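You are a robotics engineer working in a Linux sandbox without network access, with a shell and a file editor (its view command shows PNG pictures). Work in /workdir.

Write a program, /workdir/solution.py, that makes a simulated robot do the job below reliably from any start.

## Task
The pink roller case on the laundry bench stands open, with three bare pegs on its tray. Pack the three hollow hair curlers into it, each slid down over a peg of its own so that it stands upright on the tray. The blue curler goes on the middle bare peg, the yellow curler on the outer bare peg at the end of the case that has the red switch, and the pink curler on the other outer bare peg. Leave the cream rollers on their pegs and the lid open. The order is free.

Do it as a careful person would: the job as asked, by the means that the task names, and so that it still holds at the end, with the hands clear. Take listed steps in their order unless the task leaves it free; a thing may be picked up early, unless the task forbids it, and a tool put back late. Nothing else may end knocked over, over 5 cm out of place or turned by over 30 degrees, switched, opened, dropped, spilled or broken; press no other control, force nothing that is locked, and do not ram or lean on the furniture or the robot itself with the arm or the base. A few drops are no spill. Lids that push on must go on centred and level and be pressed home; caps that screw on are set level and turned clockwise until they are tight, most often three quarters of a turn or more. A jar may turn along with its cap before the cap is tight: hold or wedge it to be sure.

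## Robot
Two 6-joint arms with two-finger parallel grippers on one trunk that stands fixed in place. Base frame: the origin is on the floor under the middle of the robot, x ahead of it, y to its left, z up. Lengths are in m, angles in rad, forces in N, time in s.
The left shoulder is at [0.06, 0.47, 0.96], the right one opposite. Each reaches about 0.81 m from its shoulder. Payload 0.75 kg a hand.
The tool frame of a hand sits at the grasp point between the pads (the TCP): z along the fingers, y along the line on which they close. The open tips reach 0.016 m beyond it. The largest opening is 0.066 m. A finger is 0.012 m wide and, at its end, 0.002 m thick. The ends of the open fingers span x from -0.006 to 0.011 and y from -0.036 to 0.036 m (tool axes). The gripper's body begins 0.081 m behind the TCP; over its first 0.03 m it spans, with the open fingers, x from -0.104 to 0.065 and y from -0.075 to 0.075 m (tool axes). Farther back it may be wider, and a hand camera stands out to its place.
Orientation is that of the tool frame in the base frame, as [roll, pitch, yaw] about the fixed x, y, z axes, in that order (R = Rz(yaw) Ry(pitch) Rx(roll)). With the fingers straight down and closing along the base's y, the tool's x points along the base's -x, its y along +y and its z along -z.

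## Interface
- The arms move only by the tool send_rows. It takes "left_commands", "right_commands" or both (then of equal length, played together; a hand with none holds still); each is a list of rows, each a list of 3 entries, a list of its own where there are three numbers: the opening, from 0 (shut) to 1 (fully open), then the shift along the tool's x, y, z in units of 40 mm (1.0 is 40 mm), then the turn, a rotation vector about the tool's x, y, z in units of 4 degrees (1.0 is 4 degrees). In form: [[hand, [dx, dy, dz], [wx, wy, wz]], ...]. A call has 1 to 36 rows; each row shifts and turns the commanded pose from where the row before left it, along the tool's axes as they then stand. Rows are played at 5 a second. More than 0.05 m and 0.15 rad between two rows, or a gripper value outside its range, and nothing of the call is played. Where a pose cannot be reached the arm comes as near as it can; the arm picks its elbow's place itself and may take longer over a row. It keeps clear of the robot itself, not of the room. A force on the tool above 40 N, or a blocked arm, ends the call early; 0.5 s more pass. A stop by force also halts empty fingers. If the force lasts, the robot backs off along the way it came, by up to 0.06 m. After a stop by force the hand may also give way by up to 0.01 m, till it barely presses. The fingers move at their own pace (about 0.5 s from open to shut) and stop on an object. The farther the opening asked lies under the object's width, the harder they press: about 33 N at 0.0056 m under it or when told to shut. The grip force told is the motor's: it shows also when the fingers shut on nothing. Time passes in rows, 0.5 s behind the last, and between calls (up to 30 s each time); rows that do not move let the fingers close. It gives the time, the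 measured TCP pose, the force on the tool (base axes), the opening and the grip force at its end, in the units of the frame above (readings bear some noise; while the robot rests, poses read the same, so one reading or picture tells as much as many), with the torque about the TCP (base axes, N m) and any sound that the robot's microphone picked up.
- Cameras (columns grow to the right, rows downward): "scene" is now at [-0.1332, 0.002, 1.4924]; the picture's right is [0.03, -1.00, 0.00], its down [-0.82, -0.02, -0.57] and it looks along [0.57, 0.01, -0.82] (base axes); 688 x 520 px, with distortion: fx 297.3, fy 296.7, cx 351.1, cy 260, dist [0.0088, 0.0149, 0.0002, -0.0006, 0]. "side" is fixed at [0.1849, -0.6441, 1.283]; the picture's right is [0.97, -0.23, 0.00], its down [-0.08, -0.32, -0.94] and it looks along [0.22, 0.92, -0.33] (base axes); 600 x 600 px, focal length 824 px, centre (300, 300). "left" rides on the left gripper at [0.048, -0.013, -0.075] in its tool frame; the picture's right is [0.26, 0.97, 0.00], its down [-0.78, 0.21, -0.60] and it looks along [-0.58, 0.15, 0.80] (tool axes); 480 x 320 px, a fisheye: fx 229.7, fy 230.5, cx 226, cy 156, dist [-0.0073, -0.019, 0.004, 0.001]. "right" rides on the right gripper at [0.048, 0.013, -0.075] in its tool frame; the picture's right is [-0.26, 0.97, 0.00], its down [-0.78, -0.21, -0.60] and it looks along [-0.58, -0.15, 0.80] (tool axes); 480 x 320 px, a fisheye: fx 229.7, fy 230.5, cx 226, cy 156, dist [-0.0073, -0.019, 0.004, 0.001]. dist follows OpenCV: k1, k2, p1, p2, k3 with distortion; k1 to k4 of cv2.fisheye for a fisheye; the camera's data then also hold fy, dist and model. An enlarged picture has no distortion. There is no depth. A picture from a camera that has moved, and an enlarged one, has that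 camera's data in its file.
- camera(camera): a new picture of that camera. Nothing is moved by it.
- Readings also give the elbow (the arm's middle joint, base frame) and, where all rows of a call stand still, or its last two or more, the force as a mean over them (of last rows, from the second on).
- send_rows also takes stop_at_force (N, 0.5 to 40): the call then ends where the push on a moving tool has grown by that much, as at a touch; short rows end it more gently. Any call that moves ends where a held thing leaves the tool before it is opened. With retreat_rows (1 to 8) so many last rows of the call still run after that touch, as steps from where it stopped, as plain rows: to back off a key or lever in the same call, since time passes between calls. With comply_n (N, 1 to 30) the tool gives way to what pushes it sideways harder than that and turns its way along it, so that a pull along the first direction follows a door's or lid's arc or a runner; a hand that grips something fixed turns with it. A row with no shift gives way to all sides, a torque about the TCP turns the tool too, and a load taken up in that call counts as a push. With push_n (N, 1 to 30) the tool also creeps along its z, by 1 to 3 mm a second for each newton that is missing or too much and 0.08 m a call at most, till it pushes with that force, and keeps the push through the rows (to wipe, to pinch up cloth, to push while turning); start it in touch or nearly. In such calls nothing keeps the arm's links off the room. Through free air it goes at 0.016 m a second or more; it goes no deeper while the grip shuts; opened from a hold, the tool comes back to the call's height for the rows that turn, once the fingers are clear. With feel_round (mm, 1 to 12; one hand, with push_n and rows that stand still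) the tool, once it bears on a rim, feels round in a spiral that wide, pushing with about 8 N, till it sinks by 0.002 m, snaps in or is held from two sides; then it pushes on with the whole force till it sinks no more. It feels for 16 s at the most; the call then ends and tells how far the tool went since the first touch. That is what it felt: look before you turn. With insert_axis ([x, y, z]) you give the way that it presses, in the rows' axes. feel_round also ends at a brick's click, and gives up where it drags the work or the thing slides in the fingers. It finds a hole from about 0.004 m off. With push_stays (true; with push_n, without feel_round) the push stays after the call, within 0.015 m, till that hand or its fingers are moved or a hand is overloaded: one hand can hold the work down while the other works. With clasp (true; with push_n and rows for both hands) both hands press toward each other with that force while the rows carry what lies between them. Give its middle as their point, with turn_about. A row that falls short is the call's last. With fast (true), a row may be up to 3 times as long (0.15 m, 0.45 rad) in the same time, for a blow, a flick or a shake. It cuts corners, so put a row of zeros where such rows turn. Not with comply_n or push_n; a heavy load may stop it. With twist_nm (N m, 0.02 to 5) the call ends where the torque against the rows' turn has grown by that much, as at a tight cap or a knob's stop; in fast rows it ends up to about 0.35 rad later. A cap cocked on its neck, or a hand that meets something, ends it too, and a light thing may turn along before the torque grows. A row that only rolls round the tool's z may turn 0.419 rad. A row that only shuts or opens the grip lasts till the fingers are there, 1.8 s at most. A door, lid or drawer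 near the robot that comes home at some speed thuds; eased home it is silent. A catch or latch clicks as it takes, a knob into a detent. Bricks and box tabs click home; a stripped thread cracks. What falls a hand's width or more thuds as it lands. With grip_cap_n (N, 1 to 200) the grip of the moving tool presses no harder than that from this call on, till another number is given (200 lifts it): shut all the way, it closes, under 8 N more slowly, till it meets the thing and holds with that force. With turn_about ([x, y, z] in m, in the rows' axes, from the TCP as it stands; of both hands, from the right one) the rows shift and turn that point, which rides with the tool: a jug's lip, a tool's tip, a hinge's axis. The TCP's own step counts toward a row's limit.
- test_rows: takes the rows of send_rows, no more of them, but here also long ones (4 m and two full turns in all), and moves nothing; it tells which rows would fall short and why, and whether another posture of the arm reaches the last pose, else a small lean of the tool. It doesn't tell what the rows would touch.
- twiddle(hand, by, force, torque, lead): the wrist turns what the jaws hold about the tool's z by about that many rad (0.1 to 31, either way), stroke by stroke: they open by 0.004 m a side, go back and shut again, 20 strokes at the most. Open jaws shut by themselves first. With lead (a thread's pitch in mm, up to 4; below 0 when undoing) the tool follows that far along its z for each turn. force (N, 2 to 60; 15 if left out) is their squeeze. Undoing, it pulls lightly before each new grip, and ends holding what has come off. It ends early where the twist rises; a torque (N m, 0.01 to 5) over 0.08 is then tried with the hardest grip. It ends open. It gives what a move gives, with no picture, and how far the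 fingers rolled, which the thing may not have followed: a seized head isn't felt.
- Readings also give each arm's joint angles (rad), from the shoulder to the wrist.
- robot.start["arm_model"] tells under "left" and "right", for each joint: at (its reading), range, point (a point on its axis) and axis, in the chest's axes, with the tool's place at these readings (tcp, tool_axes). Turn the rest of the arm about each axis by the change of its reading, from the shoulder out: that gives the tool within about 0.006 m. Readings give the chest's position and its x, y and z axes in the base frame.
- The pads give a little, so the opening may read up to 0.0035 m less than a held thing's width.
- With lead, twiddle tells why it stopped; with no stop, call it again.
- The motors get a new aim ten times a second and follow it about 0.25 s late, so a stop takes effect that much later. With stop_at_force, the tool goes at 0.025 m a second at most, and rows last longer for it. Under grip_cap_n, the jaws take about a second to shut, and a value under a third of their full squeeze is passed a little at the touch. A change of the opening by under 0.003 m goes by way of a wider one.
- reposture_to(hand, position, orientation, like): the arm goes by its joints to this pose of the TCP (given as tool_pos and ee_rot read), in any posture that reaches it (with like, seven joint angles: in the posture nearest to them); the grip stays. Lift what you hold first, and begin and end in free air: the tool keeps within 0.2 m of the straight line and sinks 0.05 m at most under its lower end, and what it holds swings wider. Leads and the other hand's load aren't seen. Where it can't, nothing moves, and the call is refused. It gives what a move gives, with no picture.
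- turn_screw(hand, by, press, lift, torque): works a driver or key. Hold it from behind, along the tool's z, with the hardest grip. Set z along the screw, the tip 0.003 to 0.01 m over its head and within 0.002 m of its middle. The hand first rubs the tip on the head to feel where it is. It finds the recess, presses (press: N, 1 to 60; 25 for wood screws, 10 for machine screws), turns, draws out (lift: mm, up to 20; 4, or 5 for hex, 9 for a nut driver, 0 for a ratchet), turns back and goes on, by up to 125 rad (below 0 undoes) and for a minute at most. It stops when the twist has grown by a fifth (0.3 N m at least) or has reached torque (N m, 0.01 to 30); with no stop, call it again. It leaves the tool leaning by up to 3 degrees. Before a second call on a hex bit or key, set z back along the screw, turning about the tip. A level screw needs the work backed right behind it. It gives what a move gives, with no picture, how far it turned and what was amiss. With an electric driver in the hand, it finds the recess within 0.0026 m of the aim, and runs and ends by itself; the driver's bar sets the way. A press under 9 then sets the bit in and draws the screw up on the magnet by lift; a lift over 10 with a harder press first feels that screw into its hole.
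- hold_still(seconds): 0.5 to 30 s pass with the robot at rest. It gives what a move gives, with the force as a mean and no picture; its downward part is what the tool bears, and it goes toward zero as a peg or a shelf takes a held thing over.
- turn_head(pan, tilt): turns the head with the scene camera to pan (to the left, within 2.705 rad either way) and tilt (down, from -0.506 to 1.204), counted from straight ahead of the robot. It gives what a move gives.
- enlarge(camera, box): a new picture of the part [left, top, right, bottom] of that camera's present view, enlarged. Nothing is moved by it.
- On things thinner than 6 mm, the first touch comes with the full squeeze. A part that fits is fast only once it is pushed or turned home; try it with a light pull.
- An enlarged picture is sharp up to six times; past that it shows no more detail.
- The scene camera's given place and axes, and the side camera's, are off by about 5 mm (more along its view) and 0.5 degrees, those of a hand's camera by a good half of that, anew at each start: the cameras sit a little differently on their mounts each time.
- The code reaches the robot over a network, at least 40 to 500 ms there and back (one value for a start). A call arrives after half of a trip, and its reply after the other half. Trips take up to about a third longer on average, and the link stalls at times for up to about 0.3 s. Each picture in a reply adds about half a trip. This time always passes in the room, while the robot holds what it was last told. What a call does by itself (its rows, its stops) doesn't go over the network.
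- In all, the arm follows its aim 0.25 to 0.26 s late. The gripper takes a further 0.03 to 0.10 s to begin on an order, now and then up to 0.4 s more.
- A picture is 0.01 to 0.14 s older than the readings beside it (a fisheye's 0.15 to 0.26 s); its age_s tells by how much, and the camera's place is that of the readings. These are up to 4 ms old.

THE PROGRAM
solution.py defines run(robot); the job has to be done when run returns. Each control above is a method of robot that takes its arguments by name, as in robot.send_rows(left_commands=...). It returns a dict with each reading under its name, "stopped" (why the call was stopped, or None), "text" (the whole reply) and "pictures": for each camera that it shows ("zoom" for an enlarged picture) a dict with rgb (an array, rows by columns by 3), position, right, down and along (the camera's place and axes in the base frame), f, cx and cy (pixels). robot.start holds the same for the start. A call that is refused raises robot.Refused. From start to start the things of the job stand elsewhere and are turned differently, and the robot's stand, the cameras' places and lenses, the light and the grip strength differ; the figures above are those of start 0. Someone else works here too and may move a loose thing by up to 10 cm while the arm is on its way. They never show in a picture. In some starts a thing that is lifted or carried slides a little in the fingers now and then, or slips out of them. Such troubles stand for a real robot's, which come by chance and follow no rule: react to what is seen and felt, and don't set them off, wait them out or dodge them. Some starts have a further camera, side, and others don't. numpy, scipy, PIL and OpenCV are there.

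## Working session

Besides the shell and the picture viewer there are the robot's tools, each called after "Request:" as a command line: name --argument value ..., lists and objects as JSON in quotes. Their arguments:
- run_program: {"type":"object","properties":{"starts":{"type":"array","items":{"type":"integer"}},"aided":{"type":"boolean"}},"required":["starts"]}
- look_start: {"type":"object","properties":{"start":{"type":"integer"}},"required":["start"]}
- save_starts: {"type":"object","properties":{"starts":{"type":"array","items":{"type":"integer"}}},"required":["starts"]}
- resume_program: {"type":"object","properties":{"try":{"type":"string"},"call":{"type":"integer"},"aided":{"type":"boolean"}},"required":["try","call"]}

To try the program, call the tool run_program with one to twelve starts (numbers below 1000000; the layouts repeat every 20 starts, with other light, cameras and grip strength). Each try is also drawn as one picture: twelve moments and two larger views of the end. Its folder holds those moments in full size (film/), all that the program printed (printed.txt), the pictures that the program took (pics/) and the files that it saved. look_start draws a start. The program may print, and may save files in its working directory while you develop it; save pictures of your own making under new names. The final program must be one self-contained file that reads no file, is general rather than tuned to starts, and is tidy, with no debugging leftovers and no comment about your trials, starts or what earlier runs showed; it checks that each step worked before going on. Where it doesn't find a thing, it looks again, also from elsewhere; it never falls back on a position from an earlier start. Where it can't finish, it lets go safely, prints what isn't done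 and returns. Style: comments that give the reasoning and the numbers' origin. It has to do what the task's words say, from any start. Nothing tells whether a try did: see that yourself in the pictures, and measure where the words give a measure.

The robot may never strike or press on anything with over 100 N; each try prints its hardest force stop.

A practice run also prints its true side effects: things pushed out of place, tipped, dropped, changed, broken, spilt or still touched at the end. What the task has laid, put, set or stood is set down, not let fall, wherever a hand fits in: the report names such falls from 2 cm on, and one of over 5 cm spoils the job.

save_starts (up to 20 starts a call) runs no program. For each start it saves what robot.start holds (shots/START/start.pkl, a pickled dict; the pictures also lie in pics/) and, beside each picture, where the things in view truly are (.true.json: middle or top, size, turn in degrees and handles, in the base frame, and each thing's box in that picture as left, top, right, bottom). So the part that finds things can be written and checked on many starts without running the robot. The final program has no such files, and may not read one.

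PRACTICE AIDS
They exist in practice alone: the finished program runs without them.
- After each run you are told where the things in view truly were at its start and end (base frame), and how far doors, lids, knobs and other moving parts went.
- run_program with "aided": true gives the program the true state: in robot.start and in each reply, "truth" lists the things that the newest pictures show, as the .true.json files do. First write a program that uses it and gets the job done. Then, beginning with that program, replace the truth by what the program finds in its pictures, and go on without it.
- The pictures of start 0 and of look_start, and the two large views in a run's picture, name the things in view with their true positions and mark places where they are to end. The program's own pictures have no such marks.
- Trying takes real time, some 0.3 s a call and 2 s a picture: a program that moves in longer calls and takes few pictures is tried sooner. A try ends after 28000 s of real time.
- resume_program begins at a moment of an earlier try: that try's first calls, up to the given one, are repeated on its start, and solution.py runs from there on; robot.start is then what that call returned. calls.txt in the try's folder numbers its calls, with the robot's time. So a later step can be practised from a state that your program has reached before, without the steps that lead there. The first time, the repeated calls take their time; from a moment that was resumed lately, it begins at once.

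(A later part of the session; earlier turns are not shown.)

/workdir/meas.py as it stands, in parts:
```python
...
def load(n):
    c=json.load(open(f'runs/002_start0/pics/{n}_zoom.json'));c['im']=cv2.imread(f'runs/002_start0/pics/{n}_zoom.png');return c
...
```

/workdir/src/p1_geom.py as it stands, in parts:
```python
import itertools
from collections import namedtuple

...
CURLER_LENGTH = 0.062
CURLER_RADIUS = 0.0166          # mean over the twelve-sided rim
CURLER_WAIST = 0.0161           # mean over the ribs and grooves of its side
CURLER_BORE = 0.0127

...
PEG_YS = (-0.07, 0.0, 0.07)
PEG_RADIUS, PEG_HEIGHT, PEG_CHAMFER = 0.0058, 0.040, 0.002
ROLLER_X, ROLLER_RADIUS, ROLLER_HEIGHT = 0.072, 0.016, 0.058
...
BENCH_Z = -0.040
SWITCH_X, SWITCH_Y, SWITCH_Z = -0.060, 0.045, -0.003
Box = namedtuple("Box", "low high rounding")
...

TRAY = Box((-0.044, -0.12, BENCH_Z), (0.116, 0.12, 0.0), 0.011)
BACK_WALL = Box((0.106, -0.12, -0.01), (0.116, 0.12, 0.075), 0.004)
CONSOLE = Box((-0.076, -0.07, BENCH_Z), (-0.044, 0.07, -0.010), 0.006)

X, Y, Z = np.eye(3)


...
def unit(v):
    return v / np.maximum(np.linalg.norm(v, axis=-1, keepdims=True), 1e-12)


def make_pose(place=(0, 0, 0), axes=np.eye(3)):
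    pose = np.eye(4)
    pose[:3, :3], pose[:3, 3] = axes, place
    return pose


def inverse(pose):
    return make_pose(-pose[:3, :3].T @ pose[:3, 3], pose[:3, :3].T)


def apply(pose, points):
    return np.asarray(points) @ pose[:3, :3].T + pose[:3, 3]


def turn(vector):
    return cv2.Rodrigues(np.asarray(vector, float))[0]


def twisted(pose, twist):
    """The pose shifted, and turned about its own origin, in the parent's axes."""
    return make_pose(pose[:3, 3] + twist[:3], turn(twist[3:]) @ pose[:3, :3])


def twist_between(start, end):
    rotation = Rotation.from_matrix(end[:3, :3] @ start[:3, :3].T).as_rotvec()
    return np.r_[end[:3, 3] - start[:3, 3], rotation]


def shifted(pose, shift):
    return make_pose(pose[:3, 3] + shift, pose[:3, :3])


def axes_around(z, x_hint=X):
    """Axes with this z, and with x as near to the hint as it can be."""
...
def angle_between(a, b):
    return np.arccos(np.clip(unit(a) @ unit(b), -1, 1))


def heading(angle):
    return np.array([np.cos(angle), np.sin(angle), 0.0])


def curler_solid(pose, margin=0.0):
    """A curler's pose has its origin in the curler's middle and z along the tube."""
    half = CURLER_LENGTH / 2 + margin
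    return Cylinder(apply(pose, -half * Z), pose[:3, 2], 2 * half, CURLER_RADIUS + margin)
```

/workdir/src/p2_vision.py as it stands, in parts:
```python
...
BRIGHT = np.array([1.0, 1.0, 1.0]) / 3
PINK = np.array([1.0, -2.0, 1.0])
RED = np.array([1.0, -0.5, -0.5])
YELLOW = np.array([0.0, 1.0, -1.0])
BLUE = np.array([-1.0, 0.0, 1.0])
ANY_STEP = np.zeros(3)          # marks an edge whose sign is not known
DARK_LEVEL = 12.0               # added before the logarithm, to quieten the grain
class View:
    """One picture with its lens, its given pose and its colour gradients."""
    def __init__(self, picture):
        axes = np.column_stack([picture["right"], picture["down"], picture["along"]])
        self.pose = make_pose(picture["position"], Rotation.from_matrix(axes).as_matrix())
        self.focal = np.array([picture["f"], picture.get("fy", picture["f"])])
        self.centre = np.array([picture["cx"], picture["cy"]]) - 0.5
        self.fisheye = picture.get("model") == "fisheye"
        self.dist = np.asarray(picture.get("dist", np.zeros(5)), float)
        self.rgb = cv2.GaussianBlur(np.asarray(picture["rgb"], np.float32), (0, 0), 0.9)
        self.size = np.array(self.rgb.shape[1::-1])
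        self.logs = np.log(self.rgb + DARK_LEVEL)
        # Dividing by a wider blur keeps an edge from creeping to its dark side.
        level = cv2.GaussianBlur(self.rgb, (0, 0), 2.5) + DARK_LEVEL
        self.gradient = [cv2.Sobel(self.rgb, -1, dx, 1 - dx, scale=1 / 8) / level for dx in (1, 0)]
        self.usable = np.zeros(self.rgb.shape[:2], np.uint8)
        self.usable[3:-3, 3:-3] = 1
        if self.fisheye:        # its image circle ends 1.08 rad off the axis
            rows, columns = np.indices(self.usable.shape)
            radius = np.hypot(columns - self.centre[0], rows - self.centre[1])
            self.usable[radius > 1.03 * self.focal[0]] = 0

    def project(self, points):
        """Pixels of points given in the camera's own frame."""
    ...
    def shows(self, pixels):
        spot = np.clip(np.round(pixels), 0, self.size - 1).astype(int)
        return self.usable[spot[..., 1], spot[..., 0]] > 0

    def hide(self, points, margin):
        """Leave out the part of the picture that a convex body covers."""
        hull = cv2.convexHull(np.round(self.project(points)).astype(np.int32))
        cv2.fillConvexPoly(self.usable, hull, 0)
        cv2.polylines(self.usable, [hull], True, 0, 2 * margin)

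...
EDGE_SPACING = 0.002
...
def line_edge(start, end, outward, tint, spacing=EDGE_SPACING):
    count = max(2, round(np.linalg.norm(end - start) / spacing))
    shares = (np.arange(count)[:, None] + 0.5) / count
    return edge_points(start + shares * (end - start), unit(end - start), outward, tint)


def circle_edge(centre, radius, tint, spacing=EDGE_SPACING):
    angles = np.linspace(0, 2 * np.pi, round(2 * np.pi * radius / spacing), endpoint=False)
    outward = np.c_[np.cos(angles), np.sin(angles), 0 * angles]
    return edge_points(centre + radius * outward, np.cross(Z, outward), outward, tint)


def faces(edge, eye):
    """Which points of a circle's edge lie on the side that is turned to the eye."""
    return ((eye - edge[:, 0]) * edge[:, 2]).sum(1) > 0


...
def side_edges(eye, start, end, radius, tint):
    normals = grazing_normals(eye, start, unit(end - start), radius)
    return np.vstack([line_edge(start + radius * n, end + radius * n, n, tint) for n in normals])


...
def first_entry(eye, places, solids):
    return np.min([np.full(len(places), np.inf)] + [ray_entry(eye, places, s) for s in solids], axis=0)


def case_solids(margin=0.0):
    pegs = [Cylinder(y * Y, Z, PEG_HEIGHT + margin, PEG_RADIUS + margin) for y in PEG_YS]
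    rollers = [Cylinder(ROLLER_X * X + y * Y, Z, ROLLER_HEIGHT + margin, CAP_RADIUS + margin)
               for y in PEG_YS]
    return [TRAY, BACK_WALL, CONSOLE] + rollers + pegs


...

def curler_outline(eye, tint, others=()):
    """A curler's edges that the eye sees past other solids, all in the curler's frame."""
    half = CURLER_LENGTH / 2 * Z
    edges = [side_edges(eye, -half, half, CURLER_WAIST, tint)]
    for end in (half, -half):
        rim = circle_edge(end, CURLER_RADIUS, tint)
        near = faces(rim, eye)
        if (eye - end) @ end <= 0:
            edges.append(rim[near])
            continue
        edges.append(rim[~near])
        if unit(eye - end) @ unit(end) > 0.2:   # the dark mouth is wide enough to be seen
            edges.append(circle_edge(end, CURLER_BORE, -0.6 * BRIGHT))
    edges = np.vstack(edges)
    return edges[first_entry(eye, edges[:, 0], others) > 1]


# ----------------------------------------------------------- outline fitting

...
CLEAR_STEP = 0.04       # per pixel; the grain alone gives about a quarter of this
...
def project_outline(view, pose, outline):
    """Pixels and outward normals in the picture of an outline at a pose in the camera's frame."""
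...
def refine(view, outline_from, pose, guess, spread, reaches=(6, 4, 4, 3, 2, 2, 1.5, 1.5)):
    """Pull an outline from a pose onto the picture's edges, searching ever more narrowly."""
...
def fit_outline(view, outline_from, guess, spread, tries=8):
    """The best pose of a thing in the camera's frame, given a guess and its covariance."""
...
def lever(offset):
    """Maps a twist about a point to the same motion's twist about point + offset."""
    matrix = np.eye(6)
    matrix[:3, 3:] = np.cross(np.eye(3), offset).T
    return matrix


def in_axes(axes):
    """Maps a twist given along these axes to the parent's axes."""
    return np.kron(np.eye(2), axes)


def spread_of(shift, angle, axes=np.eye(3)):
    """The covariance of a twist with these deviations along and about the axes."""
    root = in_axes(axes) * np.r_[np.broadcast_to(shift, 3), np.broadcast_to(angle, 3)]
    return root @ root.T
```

```bash
cd /workdir; python3 - <<'EOF'
import json,numpy as np
c=json.load(open('start0/pics/000_side.json'))
for u,y in [((405,265),.21),((487,133),.21),((530,148),.21),((490,370),-.03),((590,190),-.03)]:
    d=np.column_stack([c['right'],c['down'],c['along']])@[(u[0]-300)/c['f'],(u[1]-300)/c['f'],1];p=np.array(c['position']);print(p+d*(y-p[1])/d[1]-[.474,.09,.9])
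s=open('src/p1_geom.py').read()
s=s.replace("0.12, 0.0), 0.011)","0.12, 0.0), 0.011)").replace("(0.116, 0.12, 0.075), 0.004)","(0.116, 0.12, 0.074), 0.004)")
s=s.replace("""X, Y, Z = np.eye(3)
""","""# The open lid, in a frame on its hinge that leans back with it.
LID = Box((-0.042, -0.125, 0.0), (0.01, 0.125, 0.175), 0.0)
LID_HINGE, LID_LEAN = (0.116, 0.0, 0.075), np.radians(25)

X, Y, Z = np.eye(3)
""")
open('src/p1_geom.py','w').write(s)
s=open('src/p2_vision.py').read()
a=s.index('def curler_outline');b=s.index('# ----------------------------------------------------------- outline fitting')
s=s[:a]+'''def curler_outline(eye, colour, pose, others=()):
    """A curler's visible edges. These and the eye are in its frame, the rest in the case's."""
    half, tint = CURLER_LENGTH / 2 * Z, CURLER_TINTS[colour]
    edges = [side_edges(eye, -half, half, CURLER_WAIST, tint)]
    for end in (half, -half):
        rim = circle_edge(end, CURLER_RADIUS, tint)
        openness = unit(eye - end) @ unit(end)
        edges.append(rim[faces(rim, eye) == (openness <= 0)])
        if openness > 0.2:      # the dark mouth is wide enough to be seen
            edges.append(circle_edge(end, CURLER_BORE, -0.6 * BRIGHT))
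    edges = np.vstack(edges)
    eye, places = apply(pose, eye), apply(pose, edges[:, 0])
    case_at = first_entry(eye, places, case_solids(-0.0025))
    if colour == "pink":        # before the pink case only the shading tells them apart
        edges[np.isfinite(case_at) & (edges[:, 3] == tint).all(1), 3] = ANY_STEP
    return edges[np.minimum(case_at, first_entry(eye, places, others)) > 1]


def finger_outline(_eye):
    """The silhouette of the fully open fingers in the hand's camera, in the tool's frame."""
    edges = []
    for side in (1, -1):
        back, tip_back, tip_front, tip_outer, outer = np.array([
            (-0.0161, 0.0370, -0.025), (-0.0015, 0.0330, 0.016), (0.0076, 0.0330, 0.016),
            (0.0076, 0.0367, 0.016), (0.0162, 0.0536, -0.025)]) * [1, side, 1]
        edges += [line_edge(back, tip_back, -X, -BRIGHT),
                  line_edge(tip_back, tip_front, Z, -BRIGHT, EDGE_SPACING / 2),
                  line_edge(tip_outer, outer, X + side * Y, -BRIGHT)]
    return np.vstack(edges)


'''+s[b:]
s=s.replace('''ANY_STEP = np''','''CURLER_TINTS = {"blue": BLUE, "yellow": YELLOW, "pink": PINK}
ANY_STEP = np''')
open('src/p2_vision.py','w').write(s)
EOF
sed -i 's/^from collections import namedtuple/from collections import namedtuple\nfrom functools import partial/' src/p1_geom.py
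cat > src/p3_search.py <<'EOF'
# ------------------------------------------------------------------ searching

GOOD_MATCH = 0.4        # share of an outline that must lie on edges; clutter gives about 0.2


def is_good(fit, least=30):
    return fit.matched >= max(least, GOOD_MATCH * fit.shown)


def tint_map(view, tint):
    """How much more of a tint each pixel has than the picture's typical pixel."""
    values = view.logs @ tint
    return values - np.percentile(values[view.usable > 0], 30 if tint is PINK else 50)


def blob_centres(mask, least_area, most):
    _, _, stats, centres = cv2.connectedComponentsWithStats(mask.astype(np.uint8))
    areas = stats[1:, cv2.CC_STAT_AREA]
    return [centres[1 + i] for i in np.argsort(-areas)[:most] if areas[i] >= least_area]


def pink_patches(view):
    """Where in a wide picture the case may be."""
    mask = (tint_map(view, PINK) > 0.25) & (tint_map(view, RED) < 0.6)
    mask = cv2.morphologyEx(mask.astype(np.uint8), cv2.MORPH_CLOSE, np.ones((5, 5)))
    return blob_centres(cv2.erode(mask, np.ones((5, 5))), 200, 2)


def case_guesses(view):
    """Poses of the case (base frame) that fit three red dots in an even row: the rollers' tops."""
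    dots = blob_centres(tint_map(view, RED) > 0.55, 15, 12)
    for left, middle, right in itertools.permutations(dots, 3):
        if np.linalg.norm((left + right) / 2 - middle) > 0.06 * np.linalg.norm(left - right):
            continue
        rays = view.rays([left, right]) @ view.pose[:3, :3].T
        rays /= -rays[:, 2:]                    # the row is level, and its length is known
        ends = view.pose[:3, 3] + rays * np.ptp(PEG_YS) / np.linalg.norm(rays[0] - rays[1])
        axes = axes_around(Z, np.cross(ends[0] - ends[1], Z))
        yield make_pose(ends.mean(0) - axes @ (ROLLER_X, 0, ROLLER_HEIGHT), axes)


def switch_side(view, camera):
    """+1 or -1 for the case's end that has the red switch; 0 if neither shows it."""
    redness, patch = tint_map(view, RED), np.mgrid[-2:3, -2:3, 0:1].reshape(3, -1).T * 0.003
    found = {}
    for side in (1, -1):
        pixels = view.project(apply(inverse(camera), patch + (SWITCH_X, side * SWITCH_Y, SWITCH_Z)))
        columns, rows = np.round(pixels[view.shows(pixels)]).astype(int).T
        found[side] = (redness[rows, columns] > 0.55).sum() >= 5
    return int(found[1]) - int(found[-1])


def support_height(places):
    """Height of what a thing rests on at these places in the case's frame."""
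    height = np.full(len(places), BENCH_Z)
    for box in (CONSOLE, TRAY):
        inside = ((places[:, :2] > box.low[:2]) & (places[:, :2] < box.high[:2])).all(1)
        height[inside] = box.high[2]
    return height


def curler_guesses(view, camera, colour, axis, others):
    """Scored poses of a curler that rests with this axis, from a stencil slid over its colour."""
    places = np.mgrid[-0.35:0.25:0.0025, -0.4:0.4:0.0025, 0:1].reshape(3, -1).T
    places[:, 2] = support_height(places) + (CURLER_LENGTH / 2 if axis[2] else LYING_HEIGHT)
    to_camera = inverse(camera)
    centres = view.project(apply(to_camera, places))
    places, centres = (a[view.shows(centres)] for a in (places, centres))
    columns, rows = np.round(centres).astype(int).T
    tinted = cv2.dilate(tint_map(view, CURLER_TINTS[colour]), np.ones((9, 9)))[rows, columns] > 0.35
    places, centres = places[tinted], centres[tinted]
    cells = np.floor(places / 0.04) @ (1, 100, 10000)
    for cell in np.unique(cells):               # within 4 cm the outline hardly changes
        members = np.flatnonzero(cells == cell)
        pose = make_pose(places[members].mean(0), axes_around(axis))
        outline = curler_outline(apply(inverse(pose), camera[:3, 3]), colour, pose, others)[::2]
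        if len(outline) < 20:
            continue
        pixels, normals = project_outline(view, to_camera @ pose, outline)
        spots = pixels[:, None] + centres[members] - view.project(apply(to_camera, pose[:3, 3]))
        step = view.steps(spots, normals, outline[:, 3]) * view.shows(spots)
        scores = (step ** 2 / (step ** 2 + CLEAR_STEP ** 2)).sum(0)
        yield scores.max(), make_pose(places[members[scores.argmax()]], pose[:3, :3])


def tinted_share(view, pose, colour):
    """How much of a curler's body, at a pose in the camera's frame, shows its colour."""
    aside = unit(np.cross(Z, inverse(pose)[:3, 3]))
    body = [z * Z + a * aside for z in np.linspace(-0.025, 0.025, 9) for a in (-0.01, 0, 0.01)]
    pixels = view.project(apply(pose, body))
    columns, rows = np.round(pixels[view.shows(pixels)]).astype(int).T
    return (tint_map(view, CURLER_TINTS[colour])[rows, columns] > 0.25).sum() / max(len(rows), 1)


def find_curler(view, camera, colour, others):
    """Pose (case's frame) of a curler that stands, lies or leans anywhere in view, or None."""
    to_camera = inverse(camera)
    standing = [Z], (0.01, 0.01, 0.001), 0.02
    lying = [heading(a) for a in np.radians(np.arange(0, 180, 12))], (0.01, 0.01, 0.004), 0.15
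    for axes, shift, angle in (standing, lying):
        guesses = [g for axis in axes for g in curler_guesses(view, camera, colour, axis, others)]
        fits = []
        for _, pose in sorted(guesses, key=lambda entry: -entry[0])[:6]:
            outline = partial(curler_outline, colour=colour, pose=pose, others=others)
            guess = to_camera @ pose
            fit = refine(view, outline, guess, guess, spread_of(shift, angle, to_camera[:3, :3]))
            if is_good(fit) and tinted_share(view, fit.pose, colour) > 0.5:
                fits.append(fit)
        if fits:
            return camera @ max(fits, key=lambda fit: fit.matched).pose
    return None


EOF
sed -i 's/^CURLER_BORE = 0.0127/CURLER_BORE = 0.0127\nLYING_HEIGHT = 0.015            # of its axis, when it lies on a flat/' src/p1_geom.py
cat > src/p4_arm.py <<'EOF'
# -------------------------------------------------------------------- the arm

FULL_OPENING = 0.066
ROW_SHIFT, ROW_TURN, ROW_TIME = 0.04, np.radians(4), 0.2
BRISK, STEADY, GENTLE = 0.15, 0.08, 0.03        # m/s

# A joint sticks until its command leads it by about this much (rad, from the
# shoulder out). Left alone, that would put the tool up to 15 mm off.
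STICKING_LEAD = np.array([0.0025, 0.015, 0.008, 0.003, 0.004, 0.003])


class Setback(Exception):
    """A step did not work; the job looks afresh and tries again."""


def rotations(axis, angles):
    return Rotation.from_rotvec(np.multiply.outer(angles, axis)).as_matrix()


def finger_corners(opening, side):
    """Corners of a finger's cross-sections from its tip up, in the tool's frame: [3, 4, 3]."""
    sections = [(0.016, (-0.002, 0.008), (0.0, 0.003)), (-0.05, (-0.027, 0.026), (0.006, 0.030)),
                (-0.07, (-0.02, 0.02), (0.006, 0.028))]
    return np.array([[(x, side * (opening / 2 + y), z) for x in xs for y in ys] for z, xs, ys in sections])


class Arm:
    """One arm with its camera. Its true pose is the reading plus an error that pictures reveal."""

    def __init__(self, robot, side):
        self.robot, self.side = robot, side
        start, model = robot.start, robot.start["arm_model"][side]
        chest = make_pose(start["chest position"], np.transpose(start["chest axes"]))
        joints = apply(chest, [model["point"][i] for i in (1, 3, 5)] + [model["tcp"]])
        self.shoulder = joints[0]
        self.lengths = np.linalg.norm(np.diff(joints, axis=0), axis=1)
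        self._read(start)
        self.given_mount = inverse(self.reading) @ View(start["pictures"][side]).pose
        self.mount = self.given_mount           # the camera in the tool's frame
        self.mount_checked = False
        self.case = np.eye(4)                   # the case in the base frame
        self.error = np.zeros(6)                # twist from the read to the true tool
        self.error_spread = spread_of(0.01, 0.05)
        self.lead = np.zeros(6)
        self.asked_opening = FULL_OPENING
        self.parked = False

    def _read(self, reply):
        axes = Rotation.from_euler("xyz", reply[f"{self.side}_ee_rot"]).as_matrix()
        self.reading = make_pose(reply[f"{self.side}_tool_pos"], axes)
        self.opening = reply[f"{self.side}_opening"]

    @property
    def pose(self):
        """The true tool in the case's frame."""
        return inverse(self.case) @ twisted(self.reading, self.error)

    def reading_for(self, pose):
        return twisted(self.case @ pose, -self.error)

    def angles(self, reading):
        """Swing, upper arm's dip, elbow's bend, forearm's roll, wrist's bend and tool's roll."""
        upper, fore, hand = self.lengths
        wrist = reading[:3, 3] - hand * reading[:3, 2] - self.shoulder
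        bend = np.arccos(np.clip((wrist @ wrist - upper ** 2 - fore ** 2) / (2 * upper * fore), -1, 1))
        swing = np.arctan2(wrist[1], wrist[0])
        dip = (-np.arctan2(wrist[2], np.hypot(*wrist[:2]))
               - np.arctan2(fore * np.sin(bend), upper + fore * np.cos(bend)))
        rest = (turn(swing * Z) @ turn((dip + bend) * Y)).T @ reading[:3, :3] @ turn(-np.pi / 2 * Y)
        return np.array([swing, dip, bend, np.arctan2(rest[1, 0], -rest[2, 0]),
                         np.arccos(np.clip(rest[0, 0], -1, 1)), np.arctan2(rest[0, 1], rest[0, 2])])

    def reading_at(self, angles):
        upper = turn(angles[0] * Z) @ turn(angles[1] * Y)
        fore = upper @ turn(angles[2] * Y)
        hand = fore @ turn(angles[3] * X) @ turn(angles[4] * Y) @ turn(angles[5] * X)
        place = self.shoulder + self.lengths @ [upper[:, 0], fore[:, 0], hand[:, 0]]
        return make_pose(place, hand @ turn(np.pi / 2 * Y))

    def _send(self, rows):
        hand = self.asked_opening / FULL_OPENING
        rows = [[hand, list(row[:3] / ROW_SHIFT), list(row[3:] / ROW_TURN)] for row in rows]
        reply = self.robot.send_rows(**{f"{self.side}_commands": rows})
        self._read(reply)
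        return reply["stopped"]

    def _follow(self, angles_at, speed):
        """Follow a path, given as joint angles over 0..1. Returns why it stopped early, if so."""
        start = self.reading
        samples = [self.reading_at(angles_at(share)) for share in np.linspace(0, 1, 9)]
        steps = np.array([twist_between(a, b) for a, b in zip(samples, samples[1:])])
        shift, angle = len(steps) * np.linalg.norm(steps.reshape(-1, 2, 3), axis=2).max(0)
        count = max(shift / (speed * ROW_TIME), angle / 0.11, 1)
        # The last two rows are short, so that the arm does not swing past the end.
        shares = np.r_[np.linspace(0, 1 - 0.5 / count, int(np.ceil(count)) + 1)[1:], 1 - 0.15 / count, 1]
        first = angles = self.angles(start)
        command, rows = self.reading_at(angles + self.lead), []
        for share in shares:
            ahead = angles_at(share)
            # A joint that turns by a quarter of its lead gets all of the lead.
            self.lead = np.clip(self.lead + 8 * (ahead - angles), -STICKING_LEAD, STICKING_LEAD)
            angles, previous, command = ahead, command, self.reading_at(ahead + self.lead)
            rows.append(twist_between(np.eye(4), inverse(previous) @ command))
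        rows += [np.zeros(6)] * 2               # pictures lag by up to 0.26 s
        stopped, self.parked = None, False
        while rows and not stopped:
            stopped, rows = self._send(rows[:36]), rows[36:]
        reached = self.angles(self.reading)
        left_over = np.clip(angles + self.lead - reached, -STICKING_LEAD, STICKING_LEAD)
        sliding = (np.abs(reached - first) > 0.004) & (np.abs(self.lead) >= STICKING_LEAD)
        self.lead = np.zeros(6) if stopped else np.where(sliding, self.lead, left_over)
        # The error drifts with the posture, and play adds a little at each move.
        self.error_spread = self.error_spread + spread_of(
            0.001 + min(0.02 * shift + 0.005 * angle, 0.004), 0.003 + min(0.05 * shift + 0.01 * angle, 0.015))
        return stopped

    def move(self, pose, speed=STEADY):
        """Go in a straight line to a pose in the case's frame."""
        start = self.reading
        twist = twist_between(start, self.reading_for(pose))
        stopped = self._follow(lambda share: self.angles(twisted(start, share * twist)), speed)
        if stopped:
            raise Setback(f"the {self.side} arm was stopped: {stopped}")

    def settle(self, pose, speed=STEADY, within=0.0015):
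        """Move, and then make up for what the soft joints fell short."""
        self.move(pose, speed)
        for _ in range(2):
            if np.linalg.norm(self.pose[:3, 3] - pose[:3, 3]) > within:
                self.move(pose, GENTLE)

    def travel(self, reading):
        """Go joint by joint through free air, so that no joint passes its limit."""
        for speed in (BRISK, STEADY, STEADY):   # friction alone can trip the force stop
            start, end = self.angles(self.reading), self.angles(reading)
            stopped = self._follow(lambda share: start + share * (end - start), speed)
            if not stopped:
                return
        raise Setback(f"the {self.side} arm was stopped: {stopped}")

    def park(self):
        """Wait high in front of the shoulder, clear of the other arm and of the head's view."""
        if not self.parked:
            out = np.array([0.27, -0.11 * np.sign(self.shoulder[1]), 0.0])
            self.travel(make_pose(self.shoulder + out + 0.16 * Z, axes_around(0.3 * unit(out) - Z, -out)))
            self.parked = True

    def open_to(self, opening):
        self.asked_opening = opening
        self._send([np.zeros(6)] * 3)

    def look(self):
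        """A picture from the hand's camera, with the fingers left out."""
        view = View(self.robot.camera(camera=self.side)["pictures"][self.side])
        if not self.mount_checked and self.opening > FULL_OPENING - 0.0005:
            # The camera sits some millimetres off its given place; the fingers show how far.
            guess = inverse(self.given_mount)
            about = lever(guess[:3, 3])
            fit = fit_outline(view, finger_outline, guess, about @ spread_of(0.003, 0.005) @ about.T)
            if fit.matched > 0.6 * fit.shown:
                self.mount, self.mount_checked = inverse(fit.pose), True
        for side in (1, -1):
            view.hide(apply(inverse(self.mount), finger_corners(self.opening, side).reshape(-1, 3)), 5)
        return view

    def sight(self, view, outline_from, pose, own_spread=np.zeros((6, 6))):
        """Fit a thing expected at a pose in the case's frame, and return where it is, or None.

        What differs from the expected is shared between the thing and the arm's error by
        their covariances, as in a Kalman filter. The case has none: it defines the frame.
        """
        to_camera = inverse(self.pose @ self.mount)
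        guess = to_camera @ pose
        by_own = in_axes(to_camera[:3, :3])
        by_error = -by_own @ lever(pose[:3, 3] - self.pose[:3, 3]) @ in_axes(self.case[:3, :3].T)
        spread = by_error @ self.error_spread @ by_error.T + by_own @ own_spread @ by_own.T
        fit = fit_outline(view, outline_from, guess, spread)
        if not is_good(fit):
            return None
        gain = self.error_spread @ by_error.T @ np.linalg.inv(spread)
        narrowed = np.linalg.inv(np.linalg.inv(spread) + fit.information)
        self.error = twist_between(self.reading, twisted(twisted(self.reading, self.error),
                                                         gain @ twist_between(guess, fit.pose)))
        self.error_spread = self.error_spread - gain @ (spread - narrowed) @ gain.T
        return self.pose @ self.mount @ fit.pose

    def share_in_view(self, view, outline_from, pose):
        """How many points of a thing's outline the hand's picture should show."""
        guess = inverse(self.pose @ self.mount) @ pose
        return view.shows(view.project(apply(guess, outline_from(inverse(guess)[:3, 3])[:, 0]))).sum()


EOF
cat > src/p5_plan.py <<'EOF'
# ------------------------------------------------------------------- planning
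# Neither arm reaches all the pegs with its fingers straight down, so the hand
# holds a curler aslant. The slant, and the side from which the hand comes,
# are chosen for the most room around it and a well bent elbow.

PAD_MIDDLE = np.array([0.003, 0.0, 0.006])      # tool's frame; the fingers meet near their tips
GRIP_HEIGHT = 0.012     # above the curler's middle: the pads stay above the switch and the pegs
NARROW_OPENING = 0.05   # 8 mm to spare on each side of a curler
NEAR, FAR = 0.06, 0.15  # how far before a grasp the hand stops to look

Stance = namedtuple("Stance", "cost tool")
Plan = namedtuple("Plan", "cost colour arm grip tool spot")


def grip_pose(slant):
    """The curler in the tool's frame, with its lower end leaning to the camera's side."""
    axes = axes_around(-np.sin(slant) * X - np.cos(slant) * Z, Y)
    return make_pose(PAD_MIDDLE - GRIP_HEIGHT * axes[:, 2], axes)


def standing_at(spot):
    return make_pose(spot + CURLER_LENGTH / 2 * Z)


def backed_off(tool, distance):
    """The tool drawn back and up in its fingers' plane, to where its camera sees what it left."""
    upward = unit(Z - tool[:3, 1] * tool[2, 1])
    back = -unit(tool[:3, 2] - 0.2 * tool[:3, 0])
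    back = unit(back + upward * max(0.0, 1.2 * np.linalg.norm(back[:2]) - back[2]))    # 50 degrees at least
    return shifted(tool, distance * back)


def hand_points(opening):
    """Points on the hand's edges in the tool's frame: fingers, rail, both cameras and wrist."""
    def block(xs, ys, zs):
        return list(itertools.product(xs, ys, zs))

    points = block((-0.02, 0.0, 0.022), np.linspace(-0.077, 0.077, 9), (-0.075,))
    points += block((-0.02, 0.022), (-0.077, 0.077), (-0.1,))
    points += block((0.04, 0.065), (-0.025, 0.0, 0.025), (-0.075, -0.09))
    points += block((-0.115, -0.09, -0.065), (-0.022, 0.0, 0.022), (-0.09,))
    points += block((-0.115, -0.04, 0.025), (-0.025, 0.025), (-0.13,))
    points += block((-0.04, 0.03), (-0.03, 0.03), (-0.2,))
    for side in (1, -1):
        tip, belly, root = finger_corners(opening, side)
        points += [*np.linspace(tip, belly, 9).reshape(-1, 3), *root]
    return np.array(points)


def curler_points(grip):
    rings = [circle_edge(z * Z, CURLER_RADIUS, ANY_STEP, 0.008)[:, 0]
             for z in np.linspace(-CURLER_LENGTH / 2, CURLER_LENGTH / 2, 3)]
    return apply(grip, np.vstack(rings + [[-CURLER_LENGTH / 2 * Z]]))


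def distance_to(points, solid):
    if isinstance(solid, Box):
        beyond = np.maximum(solid.low - points, points - solid.high) + solid.rounding
        return np.linalg.norm(np.maximum(beyond, 0), axis=-1) - solid.rounding
    height = (points - solid.foot) @ solid.axis
    radius = np.linalg.norm(points - solid.foot - height[..., None] * solid.axis, axis=-1)
    return np.hypot(np.maximum(radius - solid.radius, 0), height - np.clip(height, 0, solid.length))


def clearance(tools, points, others):
    """The least room between points on the tool, at any of these poses, and the things around."""
    points = np.vstack([apply(tool, points) for tool in tools])
    # The switch counts 4 mm larger, so that the hand rather passes close to something else.
    solids = case_solids() + list(others)
    in_lid = apply(inverse(make_pose(LID_HINGE, turn(LID_LEAN * Y))), points)
    return min(points[:, 2].min() - BENCH_Z + 0.004, distance_to(in_lid, LID).min(),
               *(distance_to(points, solid).min() for solid in solids))


def posture_cost(arm, tools):
    """Grows as the elbow straightens, where friction reads as force; inf beyond the joints' limits."""
    angles = np.array([arm.angles(arm.reading_for(tool)) for tool in tools])
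    bend, wrist, roll = angles[:, 2].min(), angles[:, 4], np.abs(angles[:, [3, 5]]).max(0)
    if bend < 0.3 or wrist.min() < 0.25 or wrist.max() > 2.1 or roll[0] > 1.5 or roll[1] > 2.95:
        return np.inf
    return (0.6 / bend) ** 3 + 0.1 * roll[1] ** 2


def best_stance(arm, curler, grip, others):
    """The cheapest pose of the tool that holds a curler so, among those around its axis."""
    best, points = Stance(np.inf, None), hand_points(NARROW_OPENING)
    rise = max(PEG_HEIGHT + 0.015 + CURLER_LENGTH / 2 - curler[2, 3], 0)
    for angle in np.radians(np.arange(0, 360, 10)):
        tool = curler @ make_pose(axes=turn(angle * Z)) @ inverse(grip)
        if tool[2, 2] > 0 or abs(tool[2, 1]) > 0.3:     # fingers downward, and about level
            continue
        way = [backed_off(tool, distance) for distance in (0, NEAR / 3, NEAR)] + [shifted(tool, rise * Z)]
        cost = posture_cost(arm, way) + 10 * tool[2, 1] ** 2
        if cost < best.cost:
            room = clearance(way, points, others)
            cost += (0.012 / room) ** 2 if room > 0.003 else np.inf
            best = min(best, Stance(cost, tool), key=lambda stance: stance.cost)
    return best


def plan_transfer(arms, colour, curlers, spot):
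    """The cheapest way for one hand to take a curler and stand it on a spot."""
    others = [curler_solid(pose) for name, pose in curlers.items() if name != colour]
    ends = [curlers[colour], curlers[colour] @ make_pose(axes=turn(np.pi * X))]
    best = Plan(np.inf, colour, None, None, None, spot)
    for degrees, arm, curler in itertools.product((30, 25, 35, 20, 40, 45, 50, 55, 60, 65, 70), arms, ends):
        grip = grip_pose(np.radians(degrees))
        cost = ((degrees - 28) / 20) ** 2       # near 28 degrees the camera sees the most
        for pose in (standing_at(spot), curler):
            if cost < best.cost:
                stance = best_stance(arm, pose, grip, others)
                cost += stance.cost
        if cost < best.cost:
            best = Plan(cost, colour, arm, grip, stance.tool, spot)
    return best


EOF
cat > src/p6_job.py <<'EOF'
# -------------------------------------------------------------------- the job

HOVER_GAP = 0.008       # between a peg's top and the curler over it, while they are lined up
ROUNDS = 12             # three are needed when nothing goes wrong


class Job:
    def __init__(self, robot):
        self.robot = robot
        self.arms = [Arm(robot, side) for side in ("left", "right")]
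        self.wide = None        # the head camera's latest whole picture
        self.case = None        # its pose in the base frame
        self.pegs = {}          # colour: foot of its peg
        self.curlers = {}       # colour: pose, of those that were found and are not held

    # Looking from the head

    def enlarge(self, pixels):
        low = np.clip(np.min(pixels, axis=0), 0, self.wide.size - 20)
        high = np.clip(np.max(pixels, axis=0), low + 20, self.wide.size)
        box = [int(value) for value in (*low, *high)]
        return View(self.robot.enlarge(camera="scene", box=box)["pictures"]["zoom"])

    def enlarge_around_case(self, margin):
        corners = list(itertools.product((CONSOLE.low[0] - margin, TRAY.high[0] + margin - 0.05),
                                         (TRAY.low[1] - margin, TRAY.high[1] + margin), (BENCH_Z, 0.02)))
        return self.enlarge(self.wide.project(apply(inverse(self.wide.pose) @ self.case, corners)))

    def fit_case(self, view, case):
        """Returns the camera's pose in the case's frame, and notes where the case stands."""
        others = [curler_solid(pose, 0.002) for pose in self.curlers.values()]
        to_camera = inverse(view.pose)
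        fit = fit_outline(view, partial(case_outline, others=others), to_camera @ case,
                          spread_of(0.008, (0.01, 0.01, 0.03), to_camera[:3, :3]))
        if not is_good(fit, 100):
            return None
        found = view.pose @ fit.pose
        self.case = make_pose(found[:3, 3], axes_around(Z, found[:3, 0]))       # it stands level
        for arm in self.arms:
            arm.case = self.case
        return inverse(fit.pose)

    def find_case(self):
        self.curlers = {}
        for pan in (None, 0.0, 0.6, -0.6):
            if pan is not None:
                self.robot.turn_head(pan=pan, tilt=0.8)
            self.wide = View(self.robot.camera(camera="scene")["pictures"]["scene"])
            for patch in pink_patches(self.wide):
                half = self.wide.focal * (0.28, 0.21)           # twice the case's size, at arm's length
                view = self.enlarge([patch - half, patch + half])
                for guess in case_guesses(view):
                    camera = self.fit_case(view, guess)
                    side = 0 if camera is None else switch_side(view, camera)
                    if side:
                        outer = side * max(PEG_YS) * Y
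                        self.pegs = {"blue": np.zeros(3), "yellow": outer, "pink": -outer}
                        return
        self.case = None
        raise Setback("the roller case was not found")

    def find_curlers(self, view, camera):
        for colour in CURLER_TINTS:
            if colour not in self.curlers:
                pose = find_curler(view, camera, colour, self.solids_but(colour))
                if pose is not None:
                    self.curlers[colour] = pose

    def survey(self):
        """Find the case and the curlers afresh, with both arms out of the way."""
        for arm in self.arms:
            arm.park()
        if self.case is None:
            self.find_case()
        for margin in (0.11, 0.25):
            view = self.enlarge_around_case(margin)
            camera = self.fit_case(view, self.case)
            if camera is None:
                self.case = None
                raise Setback("the roller case is no longer where it was")
            if margin == 0.11:
                self.curlers = {}
            self.find_curlers(view, camera)
            if len(self.curlers) == len(CURLER_TINTS):
                return

    def solids_but(self, colour, margin=0.0):
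        return [curler_solid(pose, margin) for name, pose in self.curlers.items() if name != colour]

    def is_packed(self, colour):
        """Upright on the tray and this near to the peg, a curler can only be around it."""
        if colour not in self.curlers:
            return False
        pose = self.curlers[colour]
        offset = pose[:3, 3] - standing_at(self.pegs[colour])[:3, 3]
        return np.linalg.norm(offset) < 0.011 and abs(pose[2, 2]) > np.cos(np.radians(8))

    def unpacked(self):
        return [colour for colour in CURLER_TINTS if not self.is_packed(colour)]

    # Choosing

    def choose(self):
        """The first transfer of the order that is the cheapest in all."""
        @cache
        def plan(colour, done):
            curlers = {**self.curlers, **{name: standing_at(self.pegs[name]) for name in done}}
            return plan_transfer(self.arms, colour, curlers, self.pegs[colour])

        waiting = [colour for colour in self.unpacked() if colour in self.curlers]
        orders = [[plan(colour, frozenset(order[:i])) for i, colour in enumerate(order)]
                  for order in itertools.permutations(waiting)]
        orders = [plans for plans in orders if plans and np.isfinite(plans[0].cost)]
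        if not orders:
            return None
        return min(orders, key=lambda plans: sum(min(p.cost, 100) for p in plans))[0]

    # Picking

    def look_at_curler(self, arm, colour):
        """Find the hand's place by the case, and the curler's by the hand."""
        view = arm.look()
        outline = partial(case_outline, others=self.solids_but(None, 0.003))
        if arm.share_in_view(view, outline, np.eye(4)) > 120:
            arm.sight(view, outline, np.eye(4))
        pose = self.curlers[colour]
        outline = partial(curler_outline, colour=colour, pose=pose, others=self.solids_but(colour, 0.002))
        found = arm.sight(view, outline, pose, spread_of((0.005, 0.005, 0.001), 0.005))
        if found is None:
            raise Setback(f"the {colour} curler is not where it was")
        self.curlers[colour] = found
        return found

    def pick(self, plan):
        arm, colour = plan.arm, plan.colour
        on_curler = inverse(self.curlers[colour]) @ plan.tool
        arm.asked_opening = FULL_OPENING
        arm.travel(arm.reading_for(backed_off(plan.tool, FAR)))
        tool = self.look_at_curler(arm, colour) @ on_curler
        arm.move(backed_off(tool, NEAR))
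        tool = self.look_at_curler(arm, colour) @ on_curler
        arm.open_to(NARROW_OPENING)
        for _ in range(3):
            arm.settle(tool)
            tool = self.look_at_curler(arm, colour) @ on_curler
            if np.linalg.norm(tool[:3, 3] - arm.pose[:3, 3]) < 0.0025:
                break
        grip = inverse(arm.pose) @ self.curlers.pop(colour)
        arm.open_to(0.0)
        if not 0.02 < arm.opening < 0.038:
            raise Setback(f"the fingers did not close on the {colour} curler")
        grip[1, 3] = 0
        return self.look_at_held(arm, colour, grip)

    # Placing

    def look_at_held(self, arm, colour, grip):
        """Find how the curler sits in the fingers, and the hand's place by the case."""
        view = arm.look()
        to_camera = inverse(arm.mount)
        about = in_axes(to_camera[:3, :3]) @ lever(grip[:3, 3] - PAD_MIDDLE)
        spread = about @ spread_of((0.004, 0.0015, 0.004), (0.03, 0.1, 0.03)) @ about.T
        outline = partial(curler_outline, colour=colour, pose=arm.pose @ grip, others=self.solids_but(colour, 0.003))
        fit = fit_outline(view, outline, to_camera @ grip, spread)
        if not is_good(fit):
            raise Setback(f"the {colour} curler is not seen in the fingers")
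        grip = arm.mount @ fit.pose
        view.hide(apply(to_camera, curler_points(grip)), 5)
        outline = partial(case_outline, others=self.solids_but(colour, 0.003))
        if arm.share_in_view(view, outline, np.eye(4)) > 100:
            arm.sight(view, outline, np.eye(4))
        return grip

    @staticmethod
    def tool_over(spot, height, tool, grip):
        """The tool turned the least from a pose so that the curler hangs upright over a spot."""
        axis = (tool @ grip)[:3, 2]
        axes = turn(unit(np.cross(axis, Z)) * angle_between(axis, Z)) @ tool[:3, :3]
        return make_pose(spot + (height + CURLER_LENGTH / 2) * Z - axes @ grip[:3, 3], axes)

    def place(self, plan, grip):
        arm, colour, spot = plan.arm, plan.colour, plan.spot
        others = self.solids_but(colour)
        tool = best_stance(arm, standing_at(spot), grip, others).tool
        points = np.vstack([hand_points(arm.opening), curler_points(grip)])
        lowest = apply(arm.pose, curler_points(grip))[:, 2].min()
        for height in np.arange(PEG_HEIGHT + 0.014, 0.11, 0.005):
            start, end = shifted(arm.pose, (height - lowest) * Z), self.tool_over(spot, height - spot[2], tool, grip)
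            way = [twisted(start, share * twist_between(start, end)) for share in np.linspace(0, 1, 20)]
            if clearance(way, points, others) > 0.013:
                break
        arm.settle(start, within=0.005)
        grip = self.look_at_held(arm, colour, grip)
        arm.move(self.tool_over(spot, height - spot[2], tool, grip))
        grip = self.look_at_held(arm, colour, grip)
        for height in (PEG_HEIGHT + HOVER_GAP, PEG_HEIGHT - 0.015, 0.001):
            for _ in range(4):
                arm.settle(self.tool_over(spot, height, tool, grip), GENTLE)
                grip = self.look_at_held(arm, colour, grip)
                miss = apply(arm.pose @ grip, -CURLER_LENGTH / 2 * Z) - spot - height * Z
                print("miss", height, miss * 1000)
                if np.linalg.norm(miss) < 0.0025:
                    break
        arm.open_to(NARROW_OPENING)

    def withdraw(self, arm):
        arm.open_to(NARROW_OPENING)
        arm.move(backed_off(arm.pose, FAR))

    def pack(self):
        for _ in range(6):
            try:
                self.survey()
                print({k: v[:3, 3] + self.case[:3, 3] for k, v in self.curlers.items()})
                plan = self.choose()
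                if plan is None:
                    return
                print(plan.colour, plan.arm.side, plan.cost, np.degrees(np.arccos(-plan.grip[2, 2])))
                try:
                    self.place(plan, self.pick(plan))
                finally:
                    self.withdraw(plan.arm)
            except Setback as setback:
                print(f"Looking again: {setback}.")


def run(robot):
    job = Job(robot)
    job.pack()
    print("not done", job.unpacked())
EOF
sed -i 's/^from functools import partial/from functools import cache, partial/' src/p1_geom.py
cat > rec.py <<'EOF'


# ---- development recorder
import pickle as _pickle
_run = run
class _Rec:
    def __init__(s, robot):
        s._r = robot; s.start = robot.start; s.Refused = robot.Refused; s.log = [('start', {}, robot.start)]
    def __getattr__(s, name):
        def call(**kw):
            r = getattr(s._r, name)(**kw); s.log.append((name, kw, r)); return r
        return call
def run(robot):
    rec = _Rec(robot)
    try:
        _run(rec)
    finally:
        _pickle.dump(rec.log, open('log.pkl', 'wb'))
EOF
cat > mk.sh <<'EOF'
cd /workdir; cat src/p*.py > solution.py; for f in "$@"; do cat $f >> solution.py; done; python3 -c "import solution"
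EOF
sh mk.sh rec.py
```

```text
[0.03676335 0.12       0.10699634]
[0.12669477 0.12       0.25409984]
[0.18101548 0.12       0.23552105]
[ 0.02979749 -0.12        0.08107091]
[ 0.1083835  -0.12        0.23942055]
```

Request:
run_program --starts '[0]' --aided true

```text
start 0: the program ran to its end; ended at 166 s after 96 calls; force stops 0; side effects: none; picture: runs/004_start0/film.png
truly, at the start (base frame, m): hair curler middle [0.357, 0.02, 0.891], turned 177.0 degrees; front left roller peg top [0.474, 0.16, 0.9], turned -90.0 degrees; hair curler middle [0.406, -0.075, 0.891], turned -163.0 degrees; front middle roller peg top [0.474, 0.09, 0.9], turned -90.0 degrees; hair curler middle [0.355, -0.025, 0.891], turned -174.0 degrees; front right roller peg top [0.474, 0.02, 0.9], turned -90.0 degrees; ultrasonic cleaning tablet middle [0.332, 0.185, 0.864], turned 180.0 degrees; ultrasonic cleaning tablet middle [0.34, 0.225, 0.864], turned 180.0 degrees; ultrasonic cleaning tablet middle [0.328, 0.27, 0.864], turned 180.0 degrees; roller set switch middle [0.414, 0.045, 0.894], turned to -0.0 degrees (shut 0.0, open 20.0); heated roller middle [0.546, 0.16, 0.929], turned -90.0 degrees; heated roller set middle [0.494, 0.09, 0.917], turned -90.0 degrees; heated roller middle [0.546, 0.09, 0.929], turned -90.0 degrees; ultrasonic cleaner start button middle [0.51, 0.344, 0.923], slid to -0.0 (shut 0.0, open 0.003); ultrasonic cleaner lid middle [0.45, 0.428, 0.97], turned to -0.0 degrees (shut 0.0, open 105.0); heated roller middle [0.546, 0.02, 0.929], turned -90.0 degrees
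truly, at the end (base frame, m): hair curler middle [0.474, 0.159, 0.931], turned -161.0 degrees; front left roller peg top [0.474, 0.16, 0.9], turned -90.0 degrees; hair curler middle [0.475, 0.09, 0.931], turned -123.0 degrees; front middle roller peg top [0.474, 0.09, 0.9], turned -90.0 degrees; hair curler middle [0.474, 0.02, 0.931], turned -167.0 degrees; front right roller peg top [0.474, 0.02, 0.9], turned -90.0 degrees; ultrasonic cleaner lid middle [0.45, 0.428, 0.97], turned to -0.0 degrees (shut 0.0, open 105.0); ultrasonic cleaner middle [0.45, 0.415, 0.912], turned 0.0 degrees; ultrasonic cleaner start button middle [0.51, 0.344, 0.923], slid to -0.0 (shut 0.0, open 0.003); ultrasonic cleaning tablet middle [0.328, 0.27, 0.864], turned 180.0 degrees; ultrasonic cleaning tablet middle [0.34, 0.225, 0.864], turned 180.0 degrees; ultrasonic cleaning tablet middle [0.332, 0.185, 0.864], turned 180.0 degrees; ultrasonic cleaner plug middle [0.41, 0.687, 1.0], turned 0.0 degrees; heated roller middle [0.546, 0.16, 0.929], turned -90.0 degrees; ultrasonic cleaner cord middle [0.418, 0.615, 0.885]; heated roller middle [0.546, 0.09, 0.929], turned -90.0 degrees
truly, parts that move: roller set switch turns from 0 (shut) to 20 (open) degrees: -0 at the start, -0 to -0 on the way, -0 at the end; ultrasonic cleaner start button slides from 0 (shut) to 3 (open) mm: -0 at the start, -0 to -0 on the way, -0 at the end; ultrasonic cleaner lid turns from 0 (shut) to 105 (open) degrees: -0 at the start, -0 to -0 on the way, -0 at the end; roller set lid turns from 0 (shut) to 115 (open) degrees: 115 at the start, 115 to 115 on the way, 115 at the end; peg drawer slides from 0 (shut) to 320 (open) mm: 0 at the start, 0 to 0 on the way, 0 at the end
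{'blue': array([ 0.41256013, -0.07724159,  0.8901117 ]), 'yellow': array([ 0.36161135, -0.02682093,  0.89037926]), 'pink': array([0.36309145, 0.0179002 , 0.89074834])}
pink left 1.2060557683901156 29.999999999999993
miss 0.048 [-1.011371    0.08649518 -1.56151799]
miss 0.025 [0.17192762 0.67052099 1.56028861]
miss 0.001 [ 0.03246335 -0.86766502 -0.82024028]
{'blue': array([ 0.41282491, -0.0773164 ,  0.88991921]), 'yellow': array([ 0.36194468, -0.02681832,  0.89018165]), 'pink': array([0.48023858, 0.15660208, 0.93055352])}
yellow left 1.1025503599293085 34.999999999999986
miss 0.048 [-0.17347969  0.86862273 -0.85922616]
miss 0.025 [ 0.8393146  -0.49099708  0.7782265 ]
miss 0.001 [-0.24083305  0.48935137  0.89357855]
{'blue': array([ 0.41288322, -0.07733247,  0.88988047]), 'yellow': array([0.4804816 , 0.01817036, 0.93043   ]), 'pink': array([0.48043327, 0.1566009 , 0.93050616])}
blue left 2.2302218976475285 39.99999999999999
miss 0.048 [ 0.52893052 -0.23954148  0.44102205]
miss 0.025 [0.69376787 1.39434909 0.37572975]
miss 0.001 [-0.74937052 -0.88990543  0.73806851]
{'blue': array([0.4815959 , 0.0877148 , 0.93001652]), 'yellow': array([0.48098589, 0.01813012, 0.93002386]), 'pink': array([0.48093957, 0.15690916, 0.93006933])}
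not done []
```

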